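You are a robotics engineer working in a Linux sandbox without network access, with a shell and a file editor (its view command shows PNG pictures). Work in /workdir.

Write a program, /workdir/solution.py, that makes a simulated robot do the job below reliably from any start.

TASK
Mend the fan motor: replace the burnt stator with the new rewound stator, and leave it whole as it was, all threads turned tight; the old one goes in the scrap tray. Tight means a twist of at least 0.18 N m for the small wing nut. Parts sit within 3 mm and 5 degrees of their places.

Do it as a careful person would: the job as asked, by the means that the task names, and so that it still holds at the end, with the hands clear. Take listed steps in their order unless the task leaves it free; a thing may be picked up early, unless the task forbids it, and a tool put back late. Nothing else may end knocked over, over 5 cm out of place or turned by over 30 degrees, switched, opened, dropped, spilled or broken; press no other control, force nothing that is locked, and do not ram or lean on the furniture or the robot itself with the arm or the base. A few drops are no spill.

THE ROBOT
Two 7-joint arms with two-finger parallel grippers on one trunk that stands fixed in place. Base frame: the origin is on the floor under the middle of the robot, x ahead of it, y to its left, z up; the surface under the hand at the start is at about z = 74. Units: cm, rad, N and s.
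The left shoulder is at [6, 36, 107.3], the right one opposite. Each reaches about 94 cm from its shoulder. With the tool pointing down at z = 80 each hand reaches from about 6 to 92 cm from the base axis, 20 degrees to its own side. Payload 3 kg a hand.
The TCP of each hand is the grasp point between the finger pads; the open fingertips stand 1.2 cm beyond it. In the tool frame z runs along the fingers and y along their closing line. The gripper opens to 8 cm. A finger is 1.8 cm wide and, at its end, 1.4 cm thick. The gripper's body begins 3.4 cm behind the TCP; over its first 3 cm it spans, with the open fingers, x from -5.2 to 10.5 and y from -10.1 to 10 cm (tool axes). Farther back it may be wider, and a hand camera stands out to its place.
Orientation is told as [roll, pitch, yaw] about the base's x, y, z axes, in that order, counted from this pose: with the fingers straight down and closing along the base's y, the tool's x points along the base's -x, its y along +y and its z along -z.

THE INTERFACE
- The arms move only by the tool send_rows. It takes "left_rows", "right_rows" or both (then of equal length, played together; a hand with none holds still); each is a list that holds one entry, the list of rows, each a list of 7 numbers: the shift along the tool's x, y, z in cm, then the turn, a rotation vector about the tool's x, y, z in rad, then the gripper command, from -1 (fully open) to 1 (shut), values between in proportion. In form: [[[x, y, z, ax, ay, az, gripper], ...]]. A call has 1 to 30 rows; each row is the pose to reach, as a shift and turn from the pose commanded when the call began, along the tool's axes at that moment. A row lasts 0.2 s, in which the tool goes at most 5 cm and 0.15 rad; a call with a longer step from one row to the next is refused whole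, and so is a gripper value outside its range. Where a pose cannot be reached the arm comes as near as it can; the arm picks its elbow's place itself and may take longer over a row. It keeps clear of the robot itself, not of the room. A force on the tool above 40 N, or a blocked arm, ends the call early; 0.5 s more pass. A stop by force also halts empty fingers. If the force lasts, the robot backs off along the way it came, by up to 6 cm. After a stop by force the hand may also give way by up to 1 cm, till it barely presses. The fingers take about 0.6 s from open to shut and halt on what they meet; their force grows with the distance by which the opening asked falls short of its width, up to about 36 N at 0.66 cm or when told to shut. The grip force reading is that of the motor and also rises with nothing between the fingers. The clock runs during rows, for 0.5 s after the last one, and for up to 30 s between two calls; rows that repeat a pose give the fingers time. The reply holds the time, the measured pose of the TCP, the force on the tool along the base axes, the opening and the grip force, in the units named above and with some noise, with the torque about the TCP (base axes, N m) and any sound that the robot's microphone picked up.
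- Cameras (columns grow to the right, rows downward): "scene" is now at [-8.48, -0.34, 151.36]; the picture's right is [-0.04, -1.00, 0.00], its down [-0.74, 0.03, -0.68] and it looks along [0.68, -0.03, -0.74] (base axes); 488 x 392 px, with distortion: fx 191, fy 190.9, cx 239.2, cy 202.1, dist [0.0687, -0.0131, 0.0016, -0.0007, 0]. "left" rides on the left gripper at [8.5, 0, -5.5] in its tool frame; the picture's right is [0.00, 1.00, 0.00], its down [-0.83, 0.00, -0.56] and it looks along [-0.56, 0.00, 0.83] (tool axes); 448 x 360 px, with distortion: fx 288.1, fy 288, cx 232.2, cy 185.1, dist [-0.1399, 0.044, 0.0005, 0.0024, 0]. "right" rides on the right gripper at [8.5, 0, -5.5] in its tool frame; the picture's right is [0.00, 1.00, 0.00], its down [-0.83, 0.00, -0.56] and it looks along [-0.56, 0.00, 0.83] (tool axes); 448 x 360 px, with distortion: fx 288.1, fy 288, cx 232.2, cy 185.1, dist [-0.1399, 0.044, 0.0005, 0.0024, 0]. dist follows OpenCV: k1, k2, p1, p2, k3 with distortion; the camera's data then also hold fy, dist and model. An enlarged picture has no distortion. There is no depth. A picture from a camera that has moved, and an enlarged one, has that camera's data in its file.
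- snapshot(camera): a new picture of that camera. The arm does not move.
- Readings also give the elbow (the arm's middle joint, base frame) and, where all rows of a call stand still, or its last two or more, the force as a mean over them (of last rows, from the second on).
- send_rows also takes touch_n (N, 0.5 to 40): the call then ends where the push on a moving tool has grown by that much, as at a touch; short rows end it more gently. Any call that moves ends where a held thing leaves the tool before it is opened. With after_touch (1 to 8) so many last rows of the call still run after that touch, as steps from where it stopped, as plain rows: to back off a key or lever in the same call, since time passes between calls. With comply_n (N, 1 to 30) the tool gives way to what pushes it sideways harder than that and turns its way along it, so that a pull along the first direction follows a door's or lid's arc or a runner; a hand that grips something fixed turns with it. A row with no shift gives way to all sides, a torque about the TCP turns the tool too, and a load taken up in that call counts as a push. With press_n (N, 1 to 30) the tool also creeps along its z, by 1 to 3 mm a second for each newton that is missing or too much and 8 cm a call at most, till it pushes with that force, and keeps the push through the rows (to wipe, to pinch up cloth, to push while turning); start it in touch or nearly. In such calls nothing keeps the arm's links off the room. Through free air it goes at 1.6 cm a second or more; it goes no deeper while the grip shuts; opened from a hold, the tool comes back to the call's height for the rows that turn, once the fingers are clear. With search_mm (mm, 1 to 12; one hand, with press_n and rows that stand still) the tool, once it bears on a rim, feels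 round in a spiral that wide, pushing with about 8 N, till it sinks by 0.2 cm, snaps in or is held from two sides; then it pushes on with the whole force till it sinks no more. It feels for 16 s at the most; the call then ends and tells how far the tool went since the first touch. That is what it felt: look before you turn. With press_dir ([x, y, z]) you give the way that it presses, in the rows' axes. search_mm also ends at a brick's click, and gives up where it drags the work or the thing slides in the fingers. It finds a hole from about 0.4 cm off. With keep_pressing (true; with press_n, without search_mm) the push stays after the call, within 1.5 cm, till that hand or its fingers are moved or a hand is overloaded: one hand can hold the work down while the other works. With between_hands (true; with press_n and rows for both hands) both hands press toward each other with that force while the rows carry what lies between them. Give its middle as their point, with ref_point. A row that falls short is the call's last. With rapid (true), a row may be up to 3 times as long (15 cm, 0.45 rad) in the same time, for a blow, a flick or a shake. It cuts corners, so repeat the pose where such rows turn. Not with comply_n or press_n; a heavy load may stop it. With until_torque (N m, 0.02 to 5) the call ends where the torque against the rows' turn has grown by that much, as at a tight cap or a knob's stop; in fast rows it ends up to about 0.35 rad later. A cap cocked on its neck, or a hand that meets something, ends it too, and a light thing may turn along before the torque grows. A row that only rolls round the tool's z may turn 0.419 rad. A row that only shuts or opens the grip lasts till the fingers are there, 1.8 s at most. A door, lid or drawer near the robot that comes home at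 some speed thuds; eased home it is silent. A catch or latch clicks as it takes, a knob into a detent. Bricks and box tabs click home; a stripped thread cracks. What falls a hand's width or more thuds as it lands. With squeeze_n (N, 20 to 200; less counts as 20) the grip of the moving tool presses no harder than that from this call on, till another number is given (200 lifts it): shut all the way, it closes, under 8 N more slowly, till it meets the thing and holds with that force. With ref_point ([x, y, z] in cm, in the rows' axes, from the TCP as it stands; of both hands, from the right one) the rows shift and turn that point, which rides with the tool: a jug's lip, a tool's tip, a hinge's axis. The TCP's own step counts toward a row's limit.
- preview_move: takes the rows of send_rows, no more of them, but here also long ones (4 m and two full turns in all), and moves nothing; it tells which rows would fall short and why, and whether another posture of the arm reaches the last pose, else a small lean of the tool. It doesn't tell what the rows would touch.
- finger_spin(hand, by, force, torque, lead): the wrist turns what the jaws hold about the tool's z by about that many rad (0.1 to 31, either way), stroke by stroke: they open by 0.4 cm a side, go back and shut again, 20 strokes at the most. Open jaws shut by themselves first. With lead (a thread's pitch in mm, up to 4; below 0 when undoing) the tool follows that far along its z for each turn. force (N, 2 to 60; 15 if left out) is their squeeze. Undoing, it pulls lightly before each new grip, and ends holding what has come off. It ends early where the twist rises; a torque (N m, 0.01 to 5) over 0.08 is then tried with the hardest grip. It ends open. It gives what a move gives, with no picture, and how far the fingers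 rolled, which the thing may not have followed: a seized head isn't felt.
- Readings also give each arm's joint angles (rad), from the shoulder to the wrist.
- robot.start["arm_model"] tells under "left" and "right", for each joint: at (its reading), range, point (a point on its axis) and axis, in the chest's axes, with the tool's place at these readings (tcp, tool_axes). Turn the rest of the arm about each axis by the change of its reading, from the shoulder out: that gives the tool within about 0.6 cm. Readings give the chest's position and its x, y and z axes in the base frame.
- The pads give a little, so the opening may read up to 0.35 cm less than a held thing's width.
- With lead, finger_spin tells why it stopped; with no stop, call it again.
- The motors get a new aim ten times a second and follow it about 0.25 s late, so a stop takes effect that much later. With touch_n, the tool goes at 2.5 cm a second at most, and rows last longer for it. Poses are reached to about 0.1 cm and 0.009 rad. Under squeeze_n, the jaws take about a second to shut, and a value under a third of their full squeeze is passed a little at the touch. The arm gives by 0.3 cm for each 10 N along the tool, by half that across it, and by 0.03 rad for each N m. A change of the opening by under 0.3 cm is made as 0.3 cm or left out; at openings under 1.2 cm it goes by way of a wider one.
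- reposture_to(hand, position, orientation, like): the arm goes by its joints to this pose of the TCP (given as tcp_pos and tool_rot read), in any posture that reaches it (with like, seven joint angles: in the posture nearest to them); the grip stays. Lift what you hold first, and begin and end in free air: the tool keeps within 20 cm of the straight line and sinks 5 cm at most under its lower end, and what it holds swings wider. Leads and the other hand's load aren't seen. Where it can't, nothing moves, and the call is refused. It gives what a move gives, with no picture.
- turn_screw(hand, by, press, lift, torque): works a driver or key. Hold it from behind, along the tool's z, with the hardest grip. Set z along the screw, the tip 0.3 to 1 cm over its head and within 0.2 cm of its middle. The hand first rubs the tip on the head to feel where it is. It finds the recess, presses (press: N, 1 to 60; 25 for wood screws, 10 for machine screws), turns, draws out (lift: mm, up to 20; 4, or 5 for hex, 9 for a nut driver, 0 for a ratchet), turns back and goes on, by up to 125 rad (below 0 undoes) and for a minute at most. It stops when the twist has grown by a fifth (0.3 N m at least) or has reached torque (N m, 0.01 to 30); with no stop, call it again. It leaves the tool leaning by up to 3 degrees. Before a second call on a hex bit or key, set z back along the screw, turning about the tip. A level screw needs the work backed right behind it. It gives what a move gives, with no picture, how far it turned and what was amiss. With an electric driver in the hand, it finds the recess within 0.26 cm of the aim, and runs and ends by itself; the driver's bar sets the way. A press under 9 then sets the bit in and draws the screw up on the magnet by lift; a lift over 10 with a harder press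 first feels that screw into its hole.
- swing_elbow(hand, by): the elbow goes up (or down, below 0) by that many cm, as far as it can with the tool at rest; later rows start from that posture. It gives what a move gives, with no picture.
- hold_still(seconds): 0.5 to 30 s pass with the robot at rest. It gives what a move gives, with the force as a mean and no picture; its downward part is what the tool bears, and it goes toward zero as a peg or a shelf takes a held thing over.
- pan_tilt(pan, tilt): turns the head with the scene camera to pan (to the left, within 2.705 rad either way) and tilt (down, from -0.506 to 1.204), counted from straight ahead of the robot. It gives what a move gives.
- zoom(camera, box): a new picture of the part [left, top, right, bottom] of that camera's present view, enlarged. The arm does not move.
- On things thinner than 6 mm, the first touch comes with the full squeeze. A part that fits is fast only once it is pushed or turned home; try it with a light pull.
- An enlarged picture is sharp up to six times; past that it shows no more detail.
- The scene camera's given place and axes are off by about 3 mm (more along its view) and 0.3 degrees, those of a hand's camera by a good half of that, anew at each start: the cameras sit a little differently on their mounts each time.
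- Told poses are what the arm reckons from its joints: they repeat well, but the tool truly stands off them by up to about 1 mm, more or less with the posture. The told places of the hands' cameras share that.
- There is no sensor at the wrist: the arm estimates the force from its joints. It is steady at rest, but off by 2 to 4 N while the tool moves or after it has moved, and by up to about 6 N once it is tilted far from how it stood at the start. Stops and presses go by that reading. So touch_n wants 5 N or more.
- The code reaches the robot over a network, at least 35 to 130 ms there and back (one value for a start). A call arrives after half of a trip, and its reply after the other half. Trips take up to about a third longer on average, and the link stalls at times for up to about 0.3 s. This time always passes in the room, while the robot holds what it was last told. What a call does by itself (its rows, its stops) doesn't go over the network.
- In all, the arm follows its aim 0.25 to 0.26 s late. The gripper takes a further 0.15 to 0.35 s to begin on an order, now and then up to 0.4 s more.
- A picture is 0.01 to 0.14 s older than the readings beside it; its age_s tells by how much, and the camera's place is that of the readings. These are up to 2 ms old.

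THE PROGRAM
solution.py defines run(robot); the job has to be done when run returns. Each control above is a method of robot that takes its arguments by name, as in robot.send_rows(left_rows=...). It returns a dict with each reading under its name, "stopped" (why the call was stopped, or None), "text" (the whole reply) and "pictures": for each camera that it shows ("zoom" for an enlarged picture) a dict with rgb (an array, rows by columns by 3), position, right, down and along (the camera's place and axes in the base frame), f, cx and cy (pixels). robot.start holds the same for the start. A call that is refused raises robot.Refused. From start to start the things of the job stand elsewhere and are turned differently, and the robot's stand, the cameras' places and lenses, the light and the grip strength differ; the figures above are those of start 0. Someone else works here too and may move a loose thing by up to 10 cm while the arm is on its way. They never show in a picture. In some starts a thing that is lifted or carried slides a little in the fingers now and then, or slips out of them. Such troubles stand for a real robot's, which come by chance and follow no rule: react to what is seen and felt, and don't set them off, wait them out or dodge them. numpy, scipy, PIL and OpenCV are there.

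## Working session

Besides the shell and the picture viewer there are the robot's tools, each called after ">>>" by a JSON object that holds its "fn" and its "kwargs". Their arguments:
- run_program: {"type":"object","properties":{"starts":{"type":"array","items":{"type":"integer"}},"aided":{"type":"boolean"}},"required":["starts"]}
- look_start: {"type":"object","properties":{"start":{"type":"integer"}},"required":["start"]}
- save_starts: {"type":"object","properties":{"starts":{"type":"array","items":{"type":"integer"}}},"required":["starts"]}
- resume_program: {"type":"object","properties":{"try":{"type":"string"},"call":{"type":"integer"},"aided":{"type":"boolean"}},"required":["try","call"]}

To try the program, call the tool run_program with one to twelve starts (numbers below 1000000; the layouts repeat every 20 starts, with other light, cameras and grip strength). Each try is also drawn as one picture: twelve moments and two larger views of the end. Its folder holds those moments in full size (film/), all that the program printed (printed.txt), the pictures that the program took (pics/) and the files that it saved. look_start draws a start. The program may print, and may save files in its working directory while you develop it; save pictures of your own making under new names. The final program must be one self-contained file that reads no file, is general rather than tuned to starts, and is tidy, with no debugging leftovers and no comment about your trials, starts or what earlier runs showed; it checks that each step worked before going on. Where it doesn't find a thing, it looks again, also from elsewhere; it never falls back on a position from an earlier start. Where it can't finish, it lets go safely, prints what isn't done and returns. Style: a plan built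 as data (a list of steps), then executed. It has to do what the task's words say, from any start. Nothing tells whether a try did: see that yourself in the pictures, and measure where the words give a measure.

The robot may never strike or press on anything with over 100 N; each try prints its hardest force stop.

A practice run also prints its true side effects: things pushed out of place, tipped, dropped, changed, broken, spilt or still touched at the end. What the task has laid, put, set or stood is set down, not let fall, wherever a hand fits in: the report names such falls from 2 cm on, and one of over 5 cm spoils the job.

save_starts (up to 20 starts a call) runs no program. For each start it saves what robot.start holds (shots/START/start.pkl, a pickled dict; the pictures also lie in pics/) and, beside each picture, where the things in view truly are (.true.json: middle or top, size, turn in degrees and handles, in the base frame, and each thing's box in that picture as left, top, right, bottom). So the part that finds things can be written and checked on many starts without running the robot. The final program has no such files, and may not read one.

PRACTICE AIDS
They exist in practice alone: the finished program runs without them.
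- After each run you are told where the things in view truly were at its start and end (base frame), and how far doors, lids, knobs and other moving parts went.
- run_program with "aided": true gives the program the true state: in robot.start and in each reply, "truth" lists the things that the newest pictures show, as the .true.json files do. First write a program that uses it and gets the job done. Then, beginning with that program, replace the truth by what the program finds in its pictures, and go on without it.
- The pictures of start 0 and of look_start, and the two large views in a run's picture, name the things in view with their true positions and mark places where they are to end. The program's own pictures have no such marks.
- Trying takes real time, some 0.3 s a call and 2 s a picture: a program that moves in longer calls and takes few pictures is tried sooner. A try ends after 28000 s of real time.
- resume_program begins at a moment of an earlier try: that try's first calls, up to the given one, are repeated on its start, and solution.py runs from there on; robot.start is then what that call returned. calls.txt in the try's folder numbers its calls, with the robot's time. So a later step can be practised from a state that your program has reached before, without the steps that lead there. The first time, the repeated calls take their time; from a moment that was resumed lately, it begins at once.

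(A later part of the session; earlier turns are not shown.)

>>> {"fn": "run_program", "kwargs": {"starts": [60,61,62,63,64,65,66,67], "aided": true}}

```text
start 60: the program ran to its end; ended at 2610 s after 1078 calls; force stops 0; side effects: none; picture: runs/051_start60/film.png
truly, at the start (base frame, cm): rewound stator middle [66.0, 24.3, 81.7], turned -101.0 degrees; top cover middle [49.4, -5.0, 81.7], turned -90.0 degrees; clip-on capacitor middle [47.6, -6.5, 86.8], turned -120.0 degrees; small wing nut middle [56.5, -5.0, 83.4], turned -90.0 degrees; small wing nut middle [44.5, 1.9, 83.4], turned -90.0 degrees; small wing nut middle [44.5, -11.9, 83.4], turned -90.0 degrees; burnt stator middle [48.5, -5.0, 82.8], turned -90.0 degrees; scrap top [53.5, -37.0, 74.4], turned -90.0 degrees; stator rest block middle [66.0, 24.3, 75.3], turned -101.0 degrees; scrap tray middle [53.5, -37.0, 75.5], turned -90.0 degrees; motor housing middle [48.5, -5.0, 80.0], turned -90.0 degrees; motor leaflet middle [75.1, -11.3, 87.3], turned -85.0 degrees
truly, at the end (base frame, cm): rewound stator middle [66.0, 24.3, 81.7], turned -101.0 degrees; upper bearing middle [35.3, -16.3, 74.5], turned -101.0 degrees; thrust ring middle [40.8, 34.2, 74.3], turned -92.0 degrees; top cover middle [47.2, 14.5, 77.2], turned -88.0 degrees; clip-on capacitor middle [37.8, 12.8, 76.6], turned -94.0 degrees; small wing nut middle [59.1, -22.0, 74.9], turned 125.0 degrees; small wing nut middle [40.8, 26.0, 74.9], turned -158.0 degrees; small wing nut middle [40.8, -24.7, 74.9], turned 114.0 degrees; burnt stator middle [38.9, -36.0, 79.2], turned 90.0 degrees; scrap top [53.3, -39.2, 74.4], turned -87.0 degrees; motor housing middle [48.5, -4.9, 80.0], turned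 -90.0 degrees; scrap tray middle [53.3, -39.2, 75.5], turned -87.0 degrees; stator rest block middle [66.0, 24.3, 75.3], turned -101.0 degrees; motor leaflet middle [75.1, -11.3, 87.3], turned -85.0 degrees
take off cover: the cover slipped in the fingers
fall burnt stator: the burnt stator slipped in the fingers
fall burnt stator: the burnt stator slipped in the fingers
fall burnt stator: the burnt stator slipped in the fingers
fall burnt stator: the burnt stator slipped in the fingers
solution.py:558: RuntimeWarning: invalid value encountered in scalar divide
  return len(self.edges(outline, pose)[0]) / (~hidden(points, pose.inv() @ self.pose.p, outline.solids)).sum()
EXCEPTION
ABORT n call
    if (LAST['clock'] or 0)>LIMIT: raise SystemError('clock')
                                   ^^^^^^^^^^^^^^^^^^^^^^^^^^
SystemError: clock

EXCEPTION

start 61: the program ran to its end; ended at 2619 s after 1041 calls; force stops 0; side effects: fm scrap was pushed out of place; picture: runs/051_start61/film.png
truly, at the start (base frame, cm): rewound stator middle [40.8, 31.5, 79.8], turned -179.0 degrees; top cover middle [49.4, 10.0, 81.7], turned -90.0 degrees; clip-on capacitor middle [47.6, 8.5, 86.8], turned -120.0 degrees; small wing nut middle [56.5, 10.0, 83.4], turned -90.0 degrees; small wing nut middle [44.5, 16.9, 83.4], turned -90.0 degrees; small wing nut middle [44.5, 3.1, 83.4], turned -90.0 degrees; burnt stator middle [48.5, 10.0, 82.8], turned -90.0 degrees; scrap top [53.5, -22.0, 74.4], turned -90.0 degrees; scrap tray middle [53.5, -22.0, 75.5], turned -90.0 degrees; motor housing middle [48.5, 10.0, 80.0], turned -90.0 degrees; stator rest block middle [53.5, 40.0, 75.3], turned -90.0 degrees; motor leaflet middle [79.1, 0.7, 87.3], turned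 -99.0 degrees
truly, at the end (base frame, cm): rewound stator middle [40.8, 31.5, 79.8], turned -179.0 degrees; upper bearing middle [38.1, -16.3, 74.5], turned -48.0 degrees; thrust ring middle [38.1, -30.2, 74.3], turned -91.0 degrees; top cover middle [78.1, 37.1, 76.5], turned -90.0 degrees; clip-on capacitor middle [64.5, 24.1, 76.6], turned -126.0 degrees; small wing nut middle [40.8, 45.5, 74.9], turned 50.0 degrees; small wing nut middle [51.9, 28.7, 74.9], turned -159.0 degrees; small wing nut middle [40.7, -7.7, 74.9], turned 110.0 degrees; burnt stator middle [51.1, -6.6, 79.2], turned 90.0 degrees; scrap top [56.7, -26.9, 74.4], turned -93.0 degrees; stator rest block middle [53.5, 40.0, 75.3], turned -90.0 degrees; scrap tray middle [56.7, -26.9, 75.5], turned -93.0 degrees; motor housing middle [48.5, 9.6, 80.0], turned -90.0 degrees
take off capacitor: the capacitor slipped in the fingers
take off capacitor: the capacitor slipped in the fingers
take off cover: the cover slipped in the fingers
fall burnt stator: the burnt stator slipped in the fingers
fall burnt stator: the burnt stator slipped in the fingers
fall burnt stator: the burnt stator slipped in the fingers
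fall burnt stator: the right arm fell short by 1.3 cm and 1 degrees
solution.py:558: RuntimeWarning: invalid value encountered in scalar divide
  return len(self.edges(outline, pose)[0]) / (~hidden(points, pose.inv() @ self.pose.p, outline.solids)).sum()
EXCEPTION
ABORT n call
    if (LAST['clock'] or 0)>LIMIT: raise SystemError('clock')
                                   ^^^^^^^^^^^^^^^^^^^^^^^^^^
SystemError: clock

EXCEPTION

start 62: the program ran to its end; ended at 2659 s after 1047 calls; force stops 0; side effects: none; picture: runs/051_start62/film.png
truly, at the start (base frame, cm): rewound stator middle [46.8, 30.9, 81.7], turned -105.0 degrees; top cover middle [54.5, 5.0, 81.7], turned -90.0 degrees; clip-on capacitor middle [52.6, 3.5, 86.8], turned -120.0 degrees; small wing nut middle [61.5, 5.0, 83.4], turned -90.0 degrees; small wing nut middle [49.5, 11.9, 83.4], turned -90.0 degrees; small wing nut middle [49.5, -1.9, 83.4], turned -90.0 degrees; burnt stator middle [53.5, 5.0, 82.8], turned -90.0 degrees; scrap top [58.5, -27.0, 74.4], turned -90.0 degrees; scrap tray middle [58.5, -27.0, 75.5], turned -90.0 degrees; stator rest block middle [46.8, 30.9, 75.3], turned -105.0 degrees; motor housing middle [53.5, 5.0, 80.0], turned -90.0 degrees; motor leaflet middle [82.8, 8.6, 87.3], turned -95.0 degrees
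truly, at the end (base frame, cm): rewound stator middle [46.8, 30.9, 81.7], turned -105.0 degrees; upper bearing middle [71.6, 37.0, 74.5], turned -78.0 degrees; thrust ring middle [43.0, -35.7, 74.3], turned -83.0 degrees; top cover middle [80.9, -27.4, 76.5], turned -89.0 degrees; clip-on capacitor middle [63.1, 21.4, 76.6], turned -90.0 degrees; small wing nut middle [63.1, 34.3, 74.9], turned 49.0 degrees; small wing nut middle [47.5, 20.5, 74.6], turned 142.0 degrees; small wing nut middle [46.3, -13.5, 74.9], turned 109.0 degrees; burnt stator middle [37.1, -22.2, 79.2], turned 90.0 degrees; scrap top [58.4, -30.1, 74.4], turned -87.0 degrees; scrap tray middle [58.4, -30.1, 75.5], turned -87.0 degrees; stator rest block middle [46.8, 30.9, 75.3], turned -105.0 degrees; motor housing middle [53.4, 4.8, 80.0], turned -93.0 degrees
unscrew second nut: the second nut slipped in the fingers
take off cover: the cover slipped in the fingers
take off thrust ring: the thrust ring slipped in the fingers
fall burnt stator: the burnt stator slipped in the fingers
fall burnt stator: the burnt stator slipped in the fingers
fall burnt stator: the right arm fell short by 1.3 cm and 1 degrees
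EXCEPTION
ABORT n call
    if (LAST['clock'] or 0)>LIMIT: raise SystemError('clock')
                                   ^^^^^^^^^^^^^^^^^^^^^^^^^^
SystemError: clock

EXCEPTION

start 63: the program ran to its end; ended at 1295 s after 872 calls; force stops 0; side effects: none; picture: runs/051_start63/film.png
truly, at the start (base frame, cm): rewound stator middle [61.0, 21.8, 81.7], turned -83.0 degrees; top cover middle [59.4, -5.0, 81.7], turned -90.0 degrees; clip-on capacitor middle [57.6, -6.5, 86.8], turned -120.0 degrees; small wing nut middle [66.5, -5.0, 83.4], turned -90.0 degrees; small wing nut middle [54.5, 1.9, 83.4], turned -90.0 degrees; small wing nut middle [54.5, -11.9, 83.4], turned -90.0 degrees; burnt stator middle [58.5, -5.0, 82.8], turned -90.0 degrees; scrap top [63.5, -37.0, 74.4], turned -90.0 degrees; stator rest block middle [61.0, 21.8, 75.3], turned -83.0 degrees; motor housing middle [58.5, -5.0, 80.0], turned -90.0 degrees; scrap tray middle [63.5, -37.0, 75.5], turned -90.0 degrees
truly, at the end (base frame, cm): rewound stator middle [61.0, 21.8, 81.7], turned -83.0 degrees; upper bearing middle [58.5, -5.0, 81.7], turned -90.0 degrees; thrust ring middle [58.5, -5.0, 82.6], turned -90.0 degrees; top cover middle [63.6, 2.0, 80.2], turned -81.0 degrees; clip-on capacitor middle [46.4, 10.0, 76.6], turned -90.0 degrees; small wing nut middle [71.5, -19.1, 74.9], turned 83.0 degrees; small wing nut middle [49.1, 34.3, 74.9], turned -158.0 degrees; small wing nut middle [49.1, -24.6, 74.9], turned 104.0 degrees; burnt stator middle [58.5, -5.0, 82.8], turned -90.0 degrees; scrap top [63.5, -37.0, 74.4], turned -90.0 degrees; scrap tray middle [63.5, -37.0, 75.5], turned -90.0 degrees; stator rest block middle [61.0, 21.8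, 75.3], turned -83.0 degrees
take off cover: the cover slipped in the fingers
take off cover: the cover was no longer under the hand
take off cover: no hand has room to set the cover right
take off cover: no hand has room to set the cover right
take off cover: no hand has room to set the cover right
take off cover: no hand has room to set the cover right
take off cover: no hand has room to set the cover right
take off cover: no hand has room to set the cover right
take off cover: no hand has room to set the cover right
Not done: take off cover

start 64: the program ran to its end; ended at 2632 s after 1007 calls; force stops 7, the hardest at 53 N; side effects: none; picture: runs/051_start64/film.png
truly, at the start (base frame, cm): rewound stator middle [78.7, 34.1, 81.7], turned -83.0 degrees; top cover middle [64.4, 5.0, 81.7], turned -90.0 degrees; clip-on capacitor middle [62.6, 3.5, 86.8], turned -120.0 degrees; small wing nut middle [71.5, 5.0, 83.4], turned -90.0 degrees; small wing nut middle [59.5, 11.9, 83.4], turned -90.0 degrees; small wing nut middle [59.5, -1.9, 83.4], turned -90.0 degrees; burnt stator middle [63.5, 5.0, 82.8], turned -90.0 degrees; scrap top [68.5, -27.0, 74.4], turned -90.0 degrees; scrap tray middle [68.5, -27.0, 75.5], turned -90.0 degrees; motor housing middle [63.5, 5.0, 80.0], turned -90.0 degrees; motor leaflet middle [91.1, -4.5, 87.3], turned -89.0 degrees
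truly, at the end (base frame, cm): rewound stator middle [78.7, 34.1, 81.7], turned -83.0 degrees; upper bearing middle [52.0, -24.6, 74.5], turned -49.0 degrees; thrust ring middle [63.6, 34.2, 74.3], turned -58.0 degrees; top cover middle [52.9, -41.4, 76.5], turned -90.0 degrees; clip-on capacitor middle [57.6, 35.8, 76.6], turned -132.0 degrees; small wing nut middle [54.7, 37.0, 74.9], turned 51.0 degrees; small wing nut middle [68.7, 23.2, 74.9], turned 172.0 degrees; small wing nut middle [54.8, -13.4, 74.9], turned 112.0 degrees; burnt stator middle [65.9, -15.6, 79.2], turned -45.0 degrees; scrap top [68.5, -30.9, 74.4], turned -84.0 degrees; scrap tray middle [68.5, -30.9, 75.5], turned -84.0 degrees
take off cover: the cover slipped in the fingers
take off thrust ring: the left arm stopped: stopped in row 1 (left hand): the force on the tool passed its limit at 43 N (the readings are from 
take off thrust ring: the left arm stopped: stopped in row 3 (left hand): the force on the tool passed its limit at 40 N (the readings are from 
take off thrust ring: the left arm stopped: stopped in row 3 (left hand): the force on the tool passed its limit at 49 N (the readings are from 
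take off thrust ring: the left arm stopped: stopped in row 3 (left hand): the force on the tool passed its limit at 40 N (the readings are from 
take off thrust ring: the left arm stopped: stopped in row 3 (left hand): the force on the tool passed its limit at 53 N (the readings are from 
take off thrust ring: the left arm stopped: stopped in row 1 (left hand): the force on the tool passed its limit at 40 N (the readings are from 
take off thrust ring: the left arm stopped: stopped in row 2 (left hand): the force on the tool passed its limit at 53 N (the readings are from 
fall burnt stator: the burnt stator slipped in the fingers
fall burnt stator: the burnt stator slipped in the fingers
fall burnt stator: the right arm fell short by 1.2 cm and 1 degrees
fall burnt stator: the right arm fell short by 1.2 cm and 0 degrees
solution.py:558: RuntimeWarning: invalid value encountered in scalar divide
  return len(self.edges(outline, pose)[0]) / (~hidden(points, pose.inv() @ self.pose.p, outline.solids)).sum()
EXCEPTION
ABORT n call
    if (LAST['clock'] or 0)>LIMIT: raise SystemError('clock')
                                   ^^^^^^^^^^^^^^^^^^^^^^^^^^
SystemError: clock

EXCEPTION

start 65: the program ran to its end; ended at 2734 s after 1160 calls; force stops 0; side effects: none; picture: runs/051_start65/film.png
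truly, at the start (base frame, cm): rewound stator middle [65.4, 18.7, 81.7], turned -115.0 degrees; top cover middle [59.4, -5.0, 81.7], turned -90.0 degrees; clip-on capacitor middle [57.6, -6.5, 86.8], turned -120.0 degrees; small wing nut middle [66.5, -5.0, 83.4], turned -90.0 degrees; small wing nut middle [54.5, 1.9, 83.4], turned -90.0 degrees; small wing nut middle [54.5, -11.9, 83.4], turned -90.0 degrees; burnt stator middle [58.5, -5.0, 82.8], turned -90.0 degrees; scrap top [63.5, -37.0, 74.4], turned -90.0 degrees; stator rest block middle [65.4, 18.7, 75.3], turned -115.0 degrees; motor housing middle [58.5, -5.0, 80.0], turned -90.0 degrees; motor leaflet middle [89.0, -1.2, 87.3], turned -102.0 degrees; scrap tray middle [63.5, -37.0, 75.5], turned -90.0 degrees
truly, at the end (base frame, cm): rewound stator middle [65.5, 18.6, 81.7], turned -115.0 degrees; upper bearing middle [82.7, -32.9, 74.5], turned -99.0 degrees; thrust ring middle [49.1, 36.8, 74.3], turned -89.0 degrees; top cover middle [58.8, 18.0, 81.7], turned -91.0 degrees; clip-on capacitor middle [49.2, 12.9, 76.6], turned -90.0 degrees; small wing nut middle [49.2, -32.9, 74.9], turned 55.0 degrees; small wing nut middle [49.2, 25.8, 74.9], turned 174.0 degrees; burnt stator middle [65.5, -29.2, 78.6], turned 131.0 degrees; scrap top [63.1, -41.8, 74.4], turned -98.0 degrees; scrap tray middle [63.1, -41.8, 75.5], turned -98.0 degrees; motor leaflet middle [90.9, -1.1, 87.3], turned -97.0 degrees; motor housing middle [58.2, -5.0, 80.0], turned -94.0 degrees; stator rest block middle [65.4, 18.7, 75.3], turned -115.0 degrees
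take off cover: the cover slipped in the fingers
fall burnt stator: the burnt stator slipped in the fingers
fall burnt stator: the burnt stator slipped in the fingers
fall burnt stator: the burnt stator slipped in the fingers
fall burnt stator: the burnt stator slipped in the fingers
EXCEPTION
ABORT n call
    if (LAST['clock'] or 0)>LIMIT: raise SystemError('clock')
                                   ^^^^^^^^^^^^^^^^^^^^^^^^^^
SystemError: clock

EXCEPTION

start 66: the program ran to its end; ended at 2604 s after 986 calls; force stops 0; side effects: none; picture: runs/051_start66/film.png
truly, at the start (base frame, cm): rewound stator middle [45.7, 20.1, 79.8], turned 13.0 degrees; top cover middle [54.4, 0.0, 81.7], turned -90.0 degrees; clip-on capacitor middle [52.6, -1.5, 86.8], turned -120.0 degrees; small wing nut middle [61.5, 0.0, 83.4], turned -90.0 degrees; small wing nut middle [49.5, -6.9, 83.4], turned -90.0 degrees; burnt stator middle [53.5, 0.0, 82.8], turned -90.0 degrees; scrap top [58.5, -32.0, 74.4], turned -90.0 degrees; stator rest block middle [58.5, 30.0, 75.3], turned -90.0 degrees; scrap tray middle [58.5, -32.0, 75.5], turned -90.0 degrees; motor leaflet middle [79.9, 1.8, 87.3], turned -86.0 degrees; motor housing middle [53.5, 0.0, 80.0], turned -90.0 degrees
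truly, at the end (base frame, cm): rewound stator middle [45.7, 20.1, 79.8], turned 13.0 degrees; upper bearing middle [74.5, 37.0, 74.5], turned -79.0 degrees; thrust ring middle [43.7, -35.7, 74.3], turned -120.0 degrees; top cover middle [83.7, -35.9, 76.5], turned -89.0 degrees; clip-on capacitor middle [43.7, 35.3, 76.6], turned -90.0 degrees; small wing nut middle [43.5, -19.0, 74.9], turned 111.0 degrees; burnt stator middle [48.3, -17.1, 79.2], turned 90.0 degrees; scrap top [58.6, -35.9, 74.4], turned -90.0 degrees; scrap tray middle [58.6, -35.9, 75.5], turned -90.0 degrees; motor housing middle [53.5, -0.3, 80.0], turned -91.0 degrees; stator rest block middle [58.5, 30.0, 75.3], turned -90.0 degrees; motor leaflet middle [79.9, 1.8, 87.3], turned -86.0 degrees
take off cover: the cover slipped in the fingers
fall burnt stator: the burnt stator slipped in the fingers
fall burnt stator: the burnt stator slipped in the fingers
fall burnt stator: the burnt stator slipped in the fingers
solution.py:558: RuntimeWarning: invalid value encountered in scalar divide
  return len(self.edges(outline, pose)[0]) / (~hidden(points, pose.inv() @ self.pose.p, outline.solids)).sum()
EXCEPTION
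ABORT n call
    if (LAST['clock'] or 0)>LIMIT: raise SystemError('clock')
                                   ^^^^^^^^^^^^^^^^^^^^^^^^^^
SystemError: clock

EXCEPTION

start 67: the program ran to its end; ended at 505 s after 357 calls; force stops 0; side effects: none; picture: runs/051_start67/film.png
truly, at the start (base frame, cm): rewound stator middle [57.3, 24.8, 81.7], turned -98.0 degrees; top cover middle [64.4, 5.0, 81.7], turned -90.0 degrees; clip-on capacitor middle [62.6, 3.5, 86.8], turned -120.0 degrees; small wing nut middle [71.5, 5.0, 83.4], turned -90.0 degrees; small wing nut middle [59.5, 11.9, 83.4], turned -90.0 degrees; small wing nut middle [59.5, -1.9, 83.4], turned -90.0 degrees; burnt stator middle [63.5, 5.0, 82.8], turned -90.0 degrees; scrap top [68.5, -27.0, 74.4], turned -90.0 degrees; stator rest block middle [57.3, 24.8, 75.3], turned -98.0 degrees; motor housing middle [63.5, 5.0, 80.0], turned -90.0 degrees; scrap tray middle [68.5, -27.0, 75.5], turned -90.0 degrees
truly, at the end (base frame, cm): rewound stator middle [57.3, 24.8, 81.7], turned -98.0 degrees; upper bearing middle [63.5, 5.0, 81.7], turned -90.0 degrees; thrust ring middle [63.5, 5.0, 82.6], turned -90.0 degrees; top cover middle [54.8, 1.5, 80.7], turned -8.0 degrees; clip-on capacitor middle [74.4, 21.3, 76.6], turned -90.0 degrees; small wing nut middle [54.8, 42.6, 74.9], turned 51.0 degrees; small wing nut middle [68.8, 37.0, 74.9], turned -159.0 degrees; small wing nut middle [54.0, -17.0, 74.9], turned 124.0 degrees; burnt stator middle [63.5, 5.0, 82.8], turned -90.0 degrees; scrap top [68.5, -27.0, 74.4], turned -90.0 degrees; stator rest block middle [57.3, 24.8, 75.3], turned -98.0 degrees; scrap tray middle [68.5, -27.0, 75.5], turned -90.0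 degrees
take off cover: the cover slipped in the fingers
take off cover: no hand has room to set the cover right
take off cover: no hand has room to set the cover right
take off cover: no hand has room to set the cover right
take off cover: no hand has room to set the cover right
take off cover: no hand has room to set the cover right
take off cover: no hand has room to set the cover right
take off cover: no hand has room to set the cover right
take off cover: no hand has room to set the cover right
Not done: take off cover
```

```bash
cd /workdir; for r in 60 61 62 64 65 66; do echo == $r; grep "INJECTED\|FOUND\|ODD\|upright\|^fall\|^done: 1[2-9]" runs/051_start$r/log.txt | sed -e 's/  */ /g' | awk '/done: 15/{q=1} q' | cut -c1-150 | head -26; done
```

```text
== 60
done: 15 quiet burnt stator t=512.5 calls=348
fall burnt stator: the burnt stator slipped in the fingers
 FOUND burnt stator rel=[ 4.15 -26.77 0.91] r=27.1 tilt 18 mounted False
done: 16 fall burnt stator t=569.4 calls=400
 INJECTED burnt stator row 1 [([17.6, 29.3, 7.7], 0), ([1.0, -3.2, 11.2], 0)]
fall burnt stator: the burnt stator slipped in the fingers
 FOUND burnt stator rel=[ 0.86 -3.27 5.34] r=3.4 tilt 0 mounted False
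done: 17 fall burnt stator t=638.9 calls=457
 INJECTED burnt stator row 3 [([17.6, 29.3, 7.7], 0), ([5.9, -22.5, 3.3], 117)]
fall burnt stator: the burnt stator slipped in the fingers
 FOUND burnt stator rel=[ 10.39 -19.98 5.9 ] r=22.5 tilt 117 mounted False
 upright burnt stator right p=[ 55.53 -26.81 82.35] yaw 119 lean 0 open 6.5 0.1s
 FOUND burnt stator rel=[ 10.47 -19.9 6.01] r=22.5 tilt 117 mounted False
 upright burnt stator right p=[ 55.61 -26.73 82.46] yaw 119 lean 0 open 6.5 0.1s
 FOUND burnt stator rel=[ 10.54 -19.84 6.24] r=22.5 tilt 119 mounted False
 upright burnt stator right p=[ 55.6 -26.74 82.54] yaw 119 lean 0 open 6.5 0.1s
 upright burnt stator right p=[ 55.58 -26.61 82.39] yaw 119 lean 0 open 6.5 0.1s
 ODD burnt stator tilt 118 lean -0 askew 118 line [0.07 0.47 0.88] w=3.42
 upright burnt stator right p=[ 35.2 -38.6 80.77] yaw -45 lean 60 open 4.9 0.0s
fall burnt stator: the burnt stator slipped in the fingers
 upright burnt stator right p=[ 35.2 -38.6 81.6] yaw -90 lean 40 open 4.3 0.0s
 FOUND burnt stator rel=[-15.29 -30.87 5.76] r=34.5 tilt 114 mounted False
 upright burnt stator right p=[ 41.56 -37.49 76.04] yaw 169 lean -30 open 2.7 0.1s
 FOUND burnt stator rel=[-13.29 -11.39 0.84] r=17.5 tilt 26 mounted False
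 FOUND burnt stator rel=[-24.01 -10.83 4.94] r=26.3 tilt 113 mounted False
 upright burnt stator left p=[ 20.83 -15.85 81.64] yaw -90 lean 0 open 6.5 0.3s
== 61
done: 15 quiet burnt stator t=649.5 calls=443
fall burnt stator: the burnt stator slipped in the fingers
 FOUND burnt stator rel=[ 3.12 -19.22 -0.37] r=19.5 tilt 0 mounted False
done: 16 fall burnt stator t=708.9 calls=492
 INJECTED burnt stator row 3 [([-7.6, 21.5, 5.9], 0), ([-0.6, -27.7, 3.4], 117)]
fall burnt stator: the burnt stator slipped in the fingers
 FOUND burnt stator rel=[ -5.88 -28.45 6.6 ] r=29.0 tilt 120 mounted False
 upright burnt stator right p=[ 46.33 -17.93 82.81] yaw 98 lean 0 open 6.5 0.2s
 FOUND burnt stator rel=[ -5.83 -28.59 6.02] r=29.2 tilt 117 mounted False
 upright burnt stator right p=[ 46.25 -18.03 82.42] yaw 99 lean 0 open 6.5 0.2s
 FOUND burnt stator rel=[ -5.88 -28.59 5.95] r=29.2 tilt 118 mounted False
 upright burnt stator right p=[ 46.24 -18.01 82.3 ] yaw 99 lean 0 open 6.5 0.2s
 upright burnt stator right p=[ 46.3 -18.04 82.41] yaw 99 lean 0 open 6.5 0.2s
 ODD burnt stator tilt 118 lean 0 askew 118 line [0.03 0.47 0.88] w=3.42
fall burnt stator: the burnt stator slipped in the fingers
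 upright burnt stator right p=[57.6 -7.8 80.72] yaw -90 lean 60 open 4.3 0.0s
fall burnt stator: the right arm fell short by 1.3 cm and 1 degrees
 upright burnt stator right p=[54.8 -7.8 80.72] yaw -90 lean 60 open 4.3 0.0s
 FOUND burnt stator rel=[ 3.86 -16.46 6.05] r=16.9 tilt 119 mounted False
 upright burnt stator right p=[56.07 -6.44 82.31] yaw 90 lean 0 open 6.5 0.2s
 FOUND burnt stator rel=[ 4.14 -16.47 5.79] r=17.0 tilt 115 mounted False
 upright burnt stator right p=[56.15 -6.4 82.34] yaw 91 lean 0 open 6.5 0.2s
 FOUND burnt stator rel=[ 8.91 -16.55 6.04] r=18.8 tilt 116 mounted False
 upright burnt stator right p=[48.36 -6.88 75.98] yaw 32 lean -30 open 3.9 0.1s
== 62
done: 15 quiet burnt stator t=642.0 calls=432
 INJECTED burnt stator row 2 [([-6.7, 25.9, 7.7], 0), ([10.4, -25.3, 3.3], 117)]
fall burnt stator: the burnt stator slipped in the fingers
 FOUND burnt stator rel=[ 15.91 -25.88 5.8 ] r=30.4 tilt 115 mounted False
 upright burnt stator right p=[ 65.77 -20.88 82.46] yaw 90 lean 0 open 6.5 0.2s
 FOUND burnt stator rel=[ 15.98 -25.32 6.14] r=29.9 tilt 120 mounted False
 upright burnt stator right p=[ 65.59 -20.23 82.42] yaw 89 lean 0 open 6.5 0.2s
 upright burnt stator right p=[ 65.57 -20.24 82.41] yaw 89 lean 0 open 6.5 0.2s
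 ODD burnt stator tilt 121 lean -0 askew 121 line [0.1 0.5 0.86] w=3.41
 upright burnt stator right p=[ 40.8 -24.6 80.71] yaw -90 lean 60 open 4.8 0.0s
fall burnt stator: the burnt stator slipped in the fingers
 upright burnt stator right p=[ 63.2 -10.6 80.71] yaw -90 lean 60 open 4.3 0.0s
fall burnt stator: the right arm fell short by 1.3 cm and 1 degrees
 upright burnt stator right p=[ 63.2 -13.4 80.71] yaw -90 lean 60 open 4.3 0.0s
 FOUND burnt stator rel=[ 8.35 -18.38 5.87] r=20.2 tilt 115 mounted False
 upright burnt stator right p=[ 65.46 -13.28 82.51] yaw 92 lean 0 open 6.5 0.2s
 FOUND burnt stator rel=[ 8.32 -18.43 5.95] r=20.2 tilt 114 mounted False
 upright burnt stator right p=[ 65.4 -13.17 82.62] yaw 94 lean 0 open 6.5 0.2s
 FOUND burnt stator rel=[ 7.3 -18.15 5.81] r=19.6 tilt 110 mounted False
 upright burnt stator right p=[ 64.07 -12.37 82.77] yaw 103 lean 0 open 6.5 0.2s
 upright burnt stator right p=[ 64.09 -12.46 82.78] yaw 103 lean 0 open 6.5 0.2s
 ODD burnt stator tilt 111 lean 0 askew 111 line [0.11 0.34 0.93] w=2.92
 upright burnt stator right p=[ 40.8 -24.6 81.88] yaw -90 lean 40 open 4.3 0.0s
 FOUND burnt stator rel=[-14.3 -27.27 5.85] r=30.8 tilt 115 mounted False
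 upright burnt stator right p=[ 47.61 -23.91 76.13] yaw 154 lean -30 open 3.1 0.1s
== 64
done: 15 quiet burnt stator t=615.8 calls=434
 INJECTED burnt stator row 2 [([15.1, 29.2, 7.6], 0), ([5.9, -22.1, 3.2], 117)]
fall burnt stator: the burnt stator slipped in the fingers
 FOUND burnt stator rel=[ 9.33 -18.01 6.16] r=20.3 tilt 119 mounted False
 upright burnt stator right p=[ 70.41 -15.99 82.55] yaw -41 lean 0 open 6.5 0.1s
 upright burnt stator right p=[ 70.5 -16. 82.56] yaw -39 lean 0 open 6.5 0.1s
 ODD burnt stator tilt 119 lean -0 askew 119 line [0.03 0.49 0.87] w=3.43
fall burnt stator: the burnt stator slipped in the fingers
 upright burnt stator right p=[ 68.8 -13.4 80.79] yaw -90 lean 60 open 4.3 0.0s
fall burnt stator: the right arm fell short by 1.2 cm and 1 degrees
 upright burnt stator right p=[ 66. -13.4 80.79] yaw -90 lean 60 open 4.3 0.0s
fall burnt stator: the right arm fell short by 1.2 cm and 0 degrees
 upright burnt stator right p=[ 68.8 -13.4 80.79] yaw -45 lean 60 open 4.3 0.0s
 FOUND burnt stator rel=[ 18.52 -12.75 7.1 ] r=22.5 tilt 113 mounted False
 upright burnt stator right p=[73.8 -8.01 77.62] yaw 1 lean -20 open 2.7 0.1s
 FOUND burnt stator rel=[ 5.54 -17.8 6.23] r=18.6 tilt 121 mounted False
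 upright burnt stator right p=[ 61.88 -17.42 75.68] yaw 32 lean -20 open 2.7 0.1s
 FOUND burnt stator rel=[ 0.72 -0.44 -2.75] r=0.8 tilt 4 mounted False
== 65
done: 15 quiet burnt stator t=690.2 calls=460
 INJECTED burnt stator row 2 [([7.1, 23.6, 7.7], 0), ([14.0, -17.6, 3.3], 117)]
fall burnt stator: the burnt stator slipped in the fingers
 FOUND burnt stator rel=[ 10.13 -13.83 6.05] r=17.1 tilt 117 mounted False
 upright burnt stator right p=[ 75.21 -25.39 75.91] yaw -74 lean 40 open 3.5 0.1s
 FOUND burnt stator rel=[ 10.21 -13.86 6.25] r=17.2 tilt 117 mounted False
 upright burnt stator right p=[ 75.26 -25.41 76.06] yaw -74 lean 40 open 3.5 0.1s
 upright burnt stator right p=[ 75.41 -25.51 75.8 ] yaw -74 lean 40 open 3.5 0.1s
 ODD burnt stator tilt 117 lean 40 askew 81 line [0.89 0.1 0.45] w=1.47
 upright burnt stator right p=[ 46.4 -44.2 83.96] yaw 45 lean -40 open 3.0 0.0s
 FOUND burnt stator rel=[-11.02 -38.35 -0.02] r=39.9 tilt 1 mounted False
done: 16 fall burnt stator t=1031.0 calls=612
 INJECTED burnt stator row 3 [([7.1, 23.6, 7.7], 0), ([12.0, -22.0, 3.3], 117)]
fall burnt stator: the burnt stator slipped in the fingers
 FOUND burnt stator rel=[ 15.82 -18.53 5.88] r=24.4 tilt 117 mounted False
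 upright burnt stator right p=[ 67.36 -29.93 75.76] yaw 73 lean -30 open 3.5 0.1s
 upright burnt stator right p=[ 67.37 -30.01 75.85] yaw 74 lean -30 open 3.5 0.1s
 ODD burnt stator tilt 116 lean -30 askew 90 line [0.85 0.26 0.45] w=1.46
 upright burnt stator right p=[ 60.4 -24.6 84.16] yaw -90 lean 60 open 3.0 0.0s
 FOUND burnt stator rel=[ 2.04 -19.26 -0.66] r=19.4 tilt 0 mounted False
done: 17 fall burnt stator t=1587.2 calls=810
 INJECTED burnt stator row 2 [([7.1, 23.6, 7.7], 0), ([6.7, -21.7, 3.3], 117)]
fall burnt stator: the burnt stator slipped in the fingers
 FOUND burnt stator rel=[ 8.21 -16.76 5.8 ] r=18.7 tilt 117 mounted False
 upright burnt stator right p=[ 64.16 -29.43 75.7 ] yaw 88 lean -30 open 3.1 0.1s
 upright burnt stator right p=[ 64.32 -29.45 76.08] yaw 73 lean -20 open 2.7 0.1s
== 66
done: 15 quiet burnt stator t=735.0 calls=480
 INJECTED burnt stator row 2 [([-7.8, 20.1, 5.8], 0), ([5.0, -19.5, 3.3], 117)]
fall burnt stator: the burnt stator slipped in the fingers
 FOUND burnt stator rel=[ 3.42 -14.18 6.34] r=14.6 tilt 120 mounted False
 upright burnt stator right p=[ 59.41 -21.98 75.84] yaw 93 lean -30 open 3.1 0.1s
 upright burnt stator right p=[ 59.45 -22.08 75.72] yaw 94 lean -30 open 3.1 0.1s
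 ODD burnt stator tilt 119 lean -30 askew 90 line [0.97 0.1 0.22] w=1.46
 upright burnt stator right p=[ 63.2 -16.2 83.42] yaw -90 lean 60 open 3.0 0.0s
 FOUND burnt stator rel=[ 9.64 -13.81 -0.39] r=16.8 tilt 0 mounted False
done: 16 fall burnt stator t=875.0 calls=570
 INJECTED burnt stator row 2 [([-7.8, 20.1, 5.8], 0), ([7.2, -20.9, 3.3], 117)]
fall burnt stator: the burnt stator slipped in the fingers
 FOUND burnt stator rel=[ 9.28 -15.87 5.98] r=18.4 tilt 118 mounted False
 upright burnt stator right p=[ 61.33 -19.36 82.37] yaw -23 lean 0 open 6.5 0.2s
 upright burnt stator right p=[ 61.23 -19.4 82.67] yaw -22 lean 0 open 6.5 0.1s
 ODD burnt stator tilt 119 lean 0 askew 119 line [0.02 0.49 0.87] w=3.42
fall burnt stator: the burnt stator slipped in the fingers
 upright burnt stator right p=[ 52. -19. 80.78] yaw -90 lean 60 open 4.3 0.0s
 FOUND burnt stator rel=[ -3.27 -17.18 5.94] r=17.5 tilt 116 mounted False
 upright burnt stator right p=[ 58.34 -17.41 75.99] yaw 163 lean -30 open 3.1 0.1s
 FOUND burnt stator rel=[ -3.51 -17.14 6.2 ] r=17.5 tilt 117 mounted False
 upright burnt stator right p=[ 58.4 -17.48 76.06] yaw 163 lean -30 open 3.1 0.1s
 FOUND burnt stator rel=[ 0.63 -16.89 6.08] r=16.9 tilt 116 mounted False
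 upright burnt stator right p=[ 46.07 -17.2 76.13] yaw 2 lean -30 open 2.7 0.1s
```

```bash
cd /workdir && for r in 60 61 62 63 64 65 66 67; do echo == $r; grep -v "PREVIEW\|HOME\|NONE 0.[0-2]" runs/051_start$r/log.txt | sed -e 's/  */ /g' | awk '/INJECTED cover/{q=1} q{print} /done: 12/{exit}' | grep "INJECTED\|FOUND\|ODD\|upright\|^take\|^done\|choose" | cut -c1-150 | head -9; done
```

```text
== 60
 INJECTED cover row 9 of 22 [ 0.32 23.05 13.55]
take off cover: the cover slipped in the fingers
 FOUND cover rel=[-2.44 19.42 0.82] r=19.6 tilt 6 mounted False
done: 12 take off cover t=332.2 calls=244
== 61
 INJECTED cover row 6 of 21 [12.64 11.99 17.65]
take off cover: the cover slipped in the fingers
 FOUND cover rel=[10.07 9.53 5.19] r=13.9 tilt 1 mounted False
 choose cover left yaw 90 -> [28.75 27.15 73.93] yaw 90 0.2s
 choose cover left yaw 90 -> [28.75 27.15 73.93] yaw 90 0.1s
done: 12 take off cover t=421.0 calls=302
== 62
 INJECTED cover row 0 of 2 [ 0.05 0.12 20.9 ]
take off cover: the cover slipped in the fingers
 FOUND cover rel=[-0.04 -0.07 5.2 ] r=0.1 tilt 0 mounted True
 choose cover right yaw -90 -> [ 26.49 -32.37 74.03] yaw -90 0.2s
 choose cover right yaw -90 -> [ 26.49 -32.37 74.03] yaw -90 0.1s
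done: 12 take off cover t=406.4 calls=280
== 63
 INJECTED cover row 3 of 23 [ 5.63 10.19 20.82]
take off cover: the cover slipped in the fingers
 FOUND cover rel=[4.14 7.03 4.6 ] r=8.2 tilt 8 mounted False
 choose cover left yaw 90 -> [21.46 39.17 74. ] yaw 90 0.2s
 choose cover left yaw 90 -> [21.46 39.17 74. ] yaw 90 0.3s
 FOUND cover rel=[4.52 7.79 5.2 ] r=9.0 tilt 7 mounted False
 choose cover left yaw 90 -> [21.46 39.17 74. ] yaw 90 0.3s
 FOUND cover rel=[4.54 7.72 4.18] r=9.0 tilt 19 mounted False
take off cover: the cover was no longer under the hand
== 64
 INJECTED cover row 1 of 2 [-0.15 0.04 20.9 ]
take off cover: the cover slipped in the fingers
 FOUND cover rel=[0.07 0.02 5.17] r=0.1 tilt 0 mounted True
 choose cover right yaw -90 -> [-11.53 -46.31 74.06] yaw -90 0.2s
 choose cover right yaw -90 -> [-11.53 -46.31 74.06] yaw -90 0.0s
done: 12 take off cover t=399.7 calls=281
== 65
 INJECTED cover row 11 of 22 [-0.6 26.67 19.9 ]
take off cover: the cover slipped in the fingers
 FOUND cover rel=[ 0.81 23. 2.81] r=23.0 tilt 16 mounted False
done: 12 take off cover t=424.5 calls=325
== 66
 INJECTED cover row 0 of 2 [ 0.12 0.07 20.91]
take off cover: the cover slipped in the fingers
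 FOUND cover rel=[ 0.02 -0.1 5.19] r=0.1 tilt 0 mounted True
 choose cover right yaw -90 -> [ 29.36 -35.83 74.01] yaw -90 0.2s
 choose cover right yaw -90 -> [ 29.36 -35.83 74.01] yaw -90 0.1s
done: 12 take off cover t=427.9 calls=294
== 67
 INJECTED cover row 3 of 25 [ -2.83 -11.16 21.77]
take off cover: the cover slipped in the fingers
 FOUND cover rel=[-5.91 -3.72 0.26] r=7.0 tilt 21 mounted False
 choose cover NO WAY
take off cover: no hand has room to set the cover right
 choose cover NO WAY
take off cover: no hand has room to set the cover right
 choose cover NO WAY
take off cover: no hand has room to set the cover right
```

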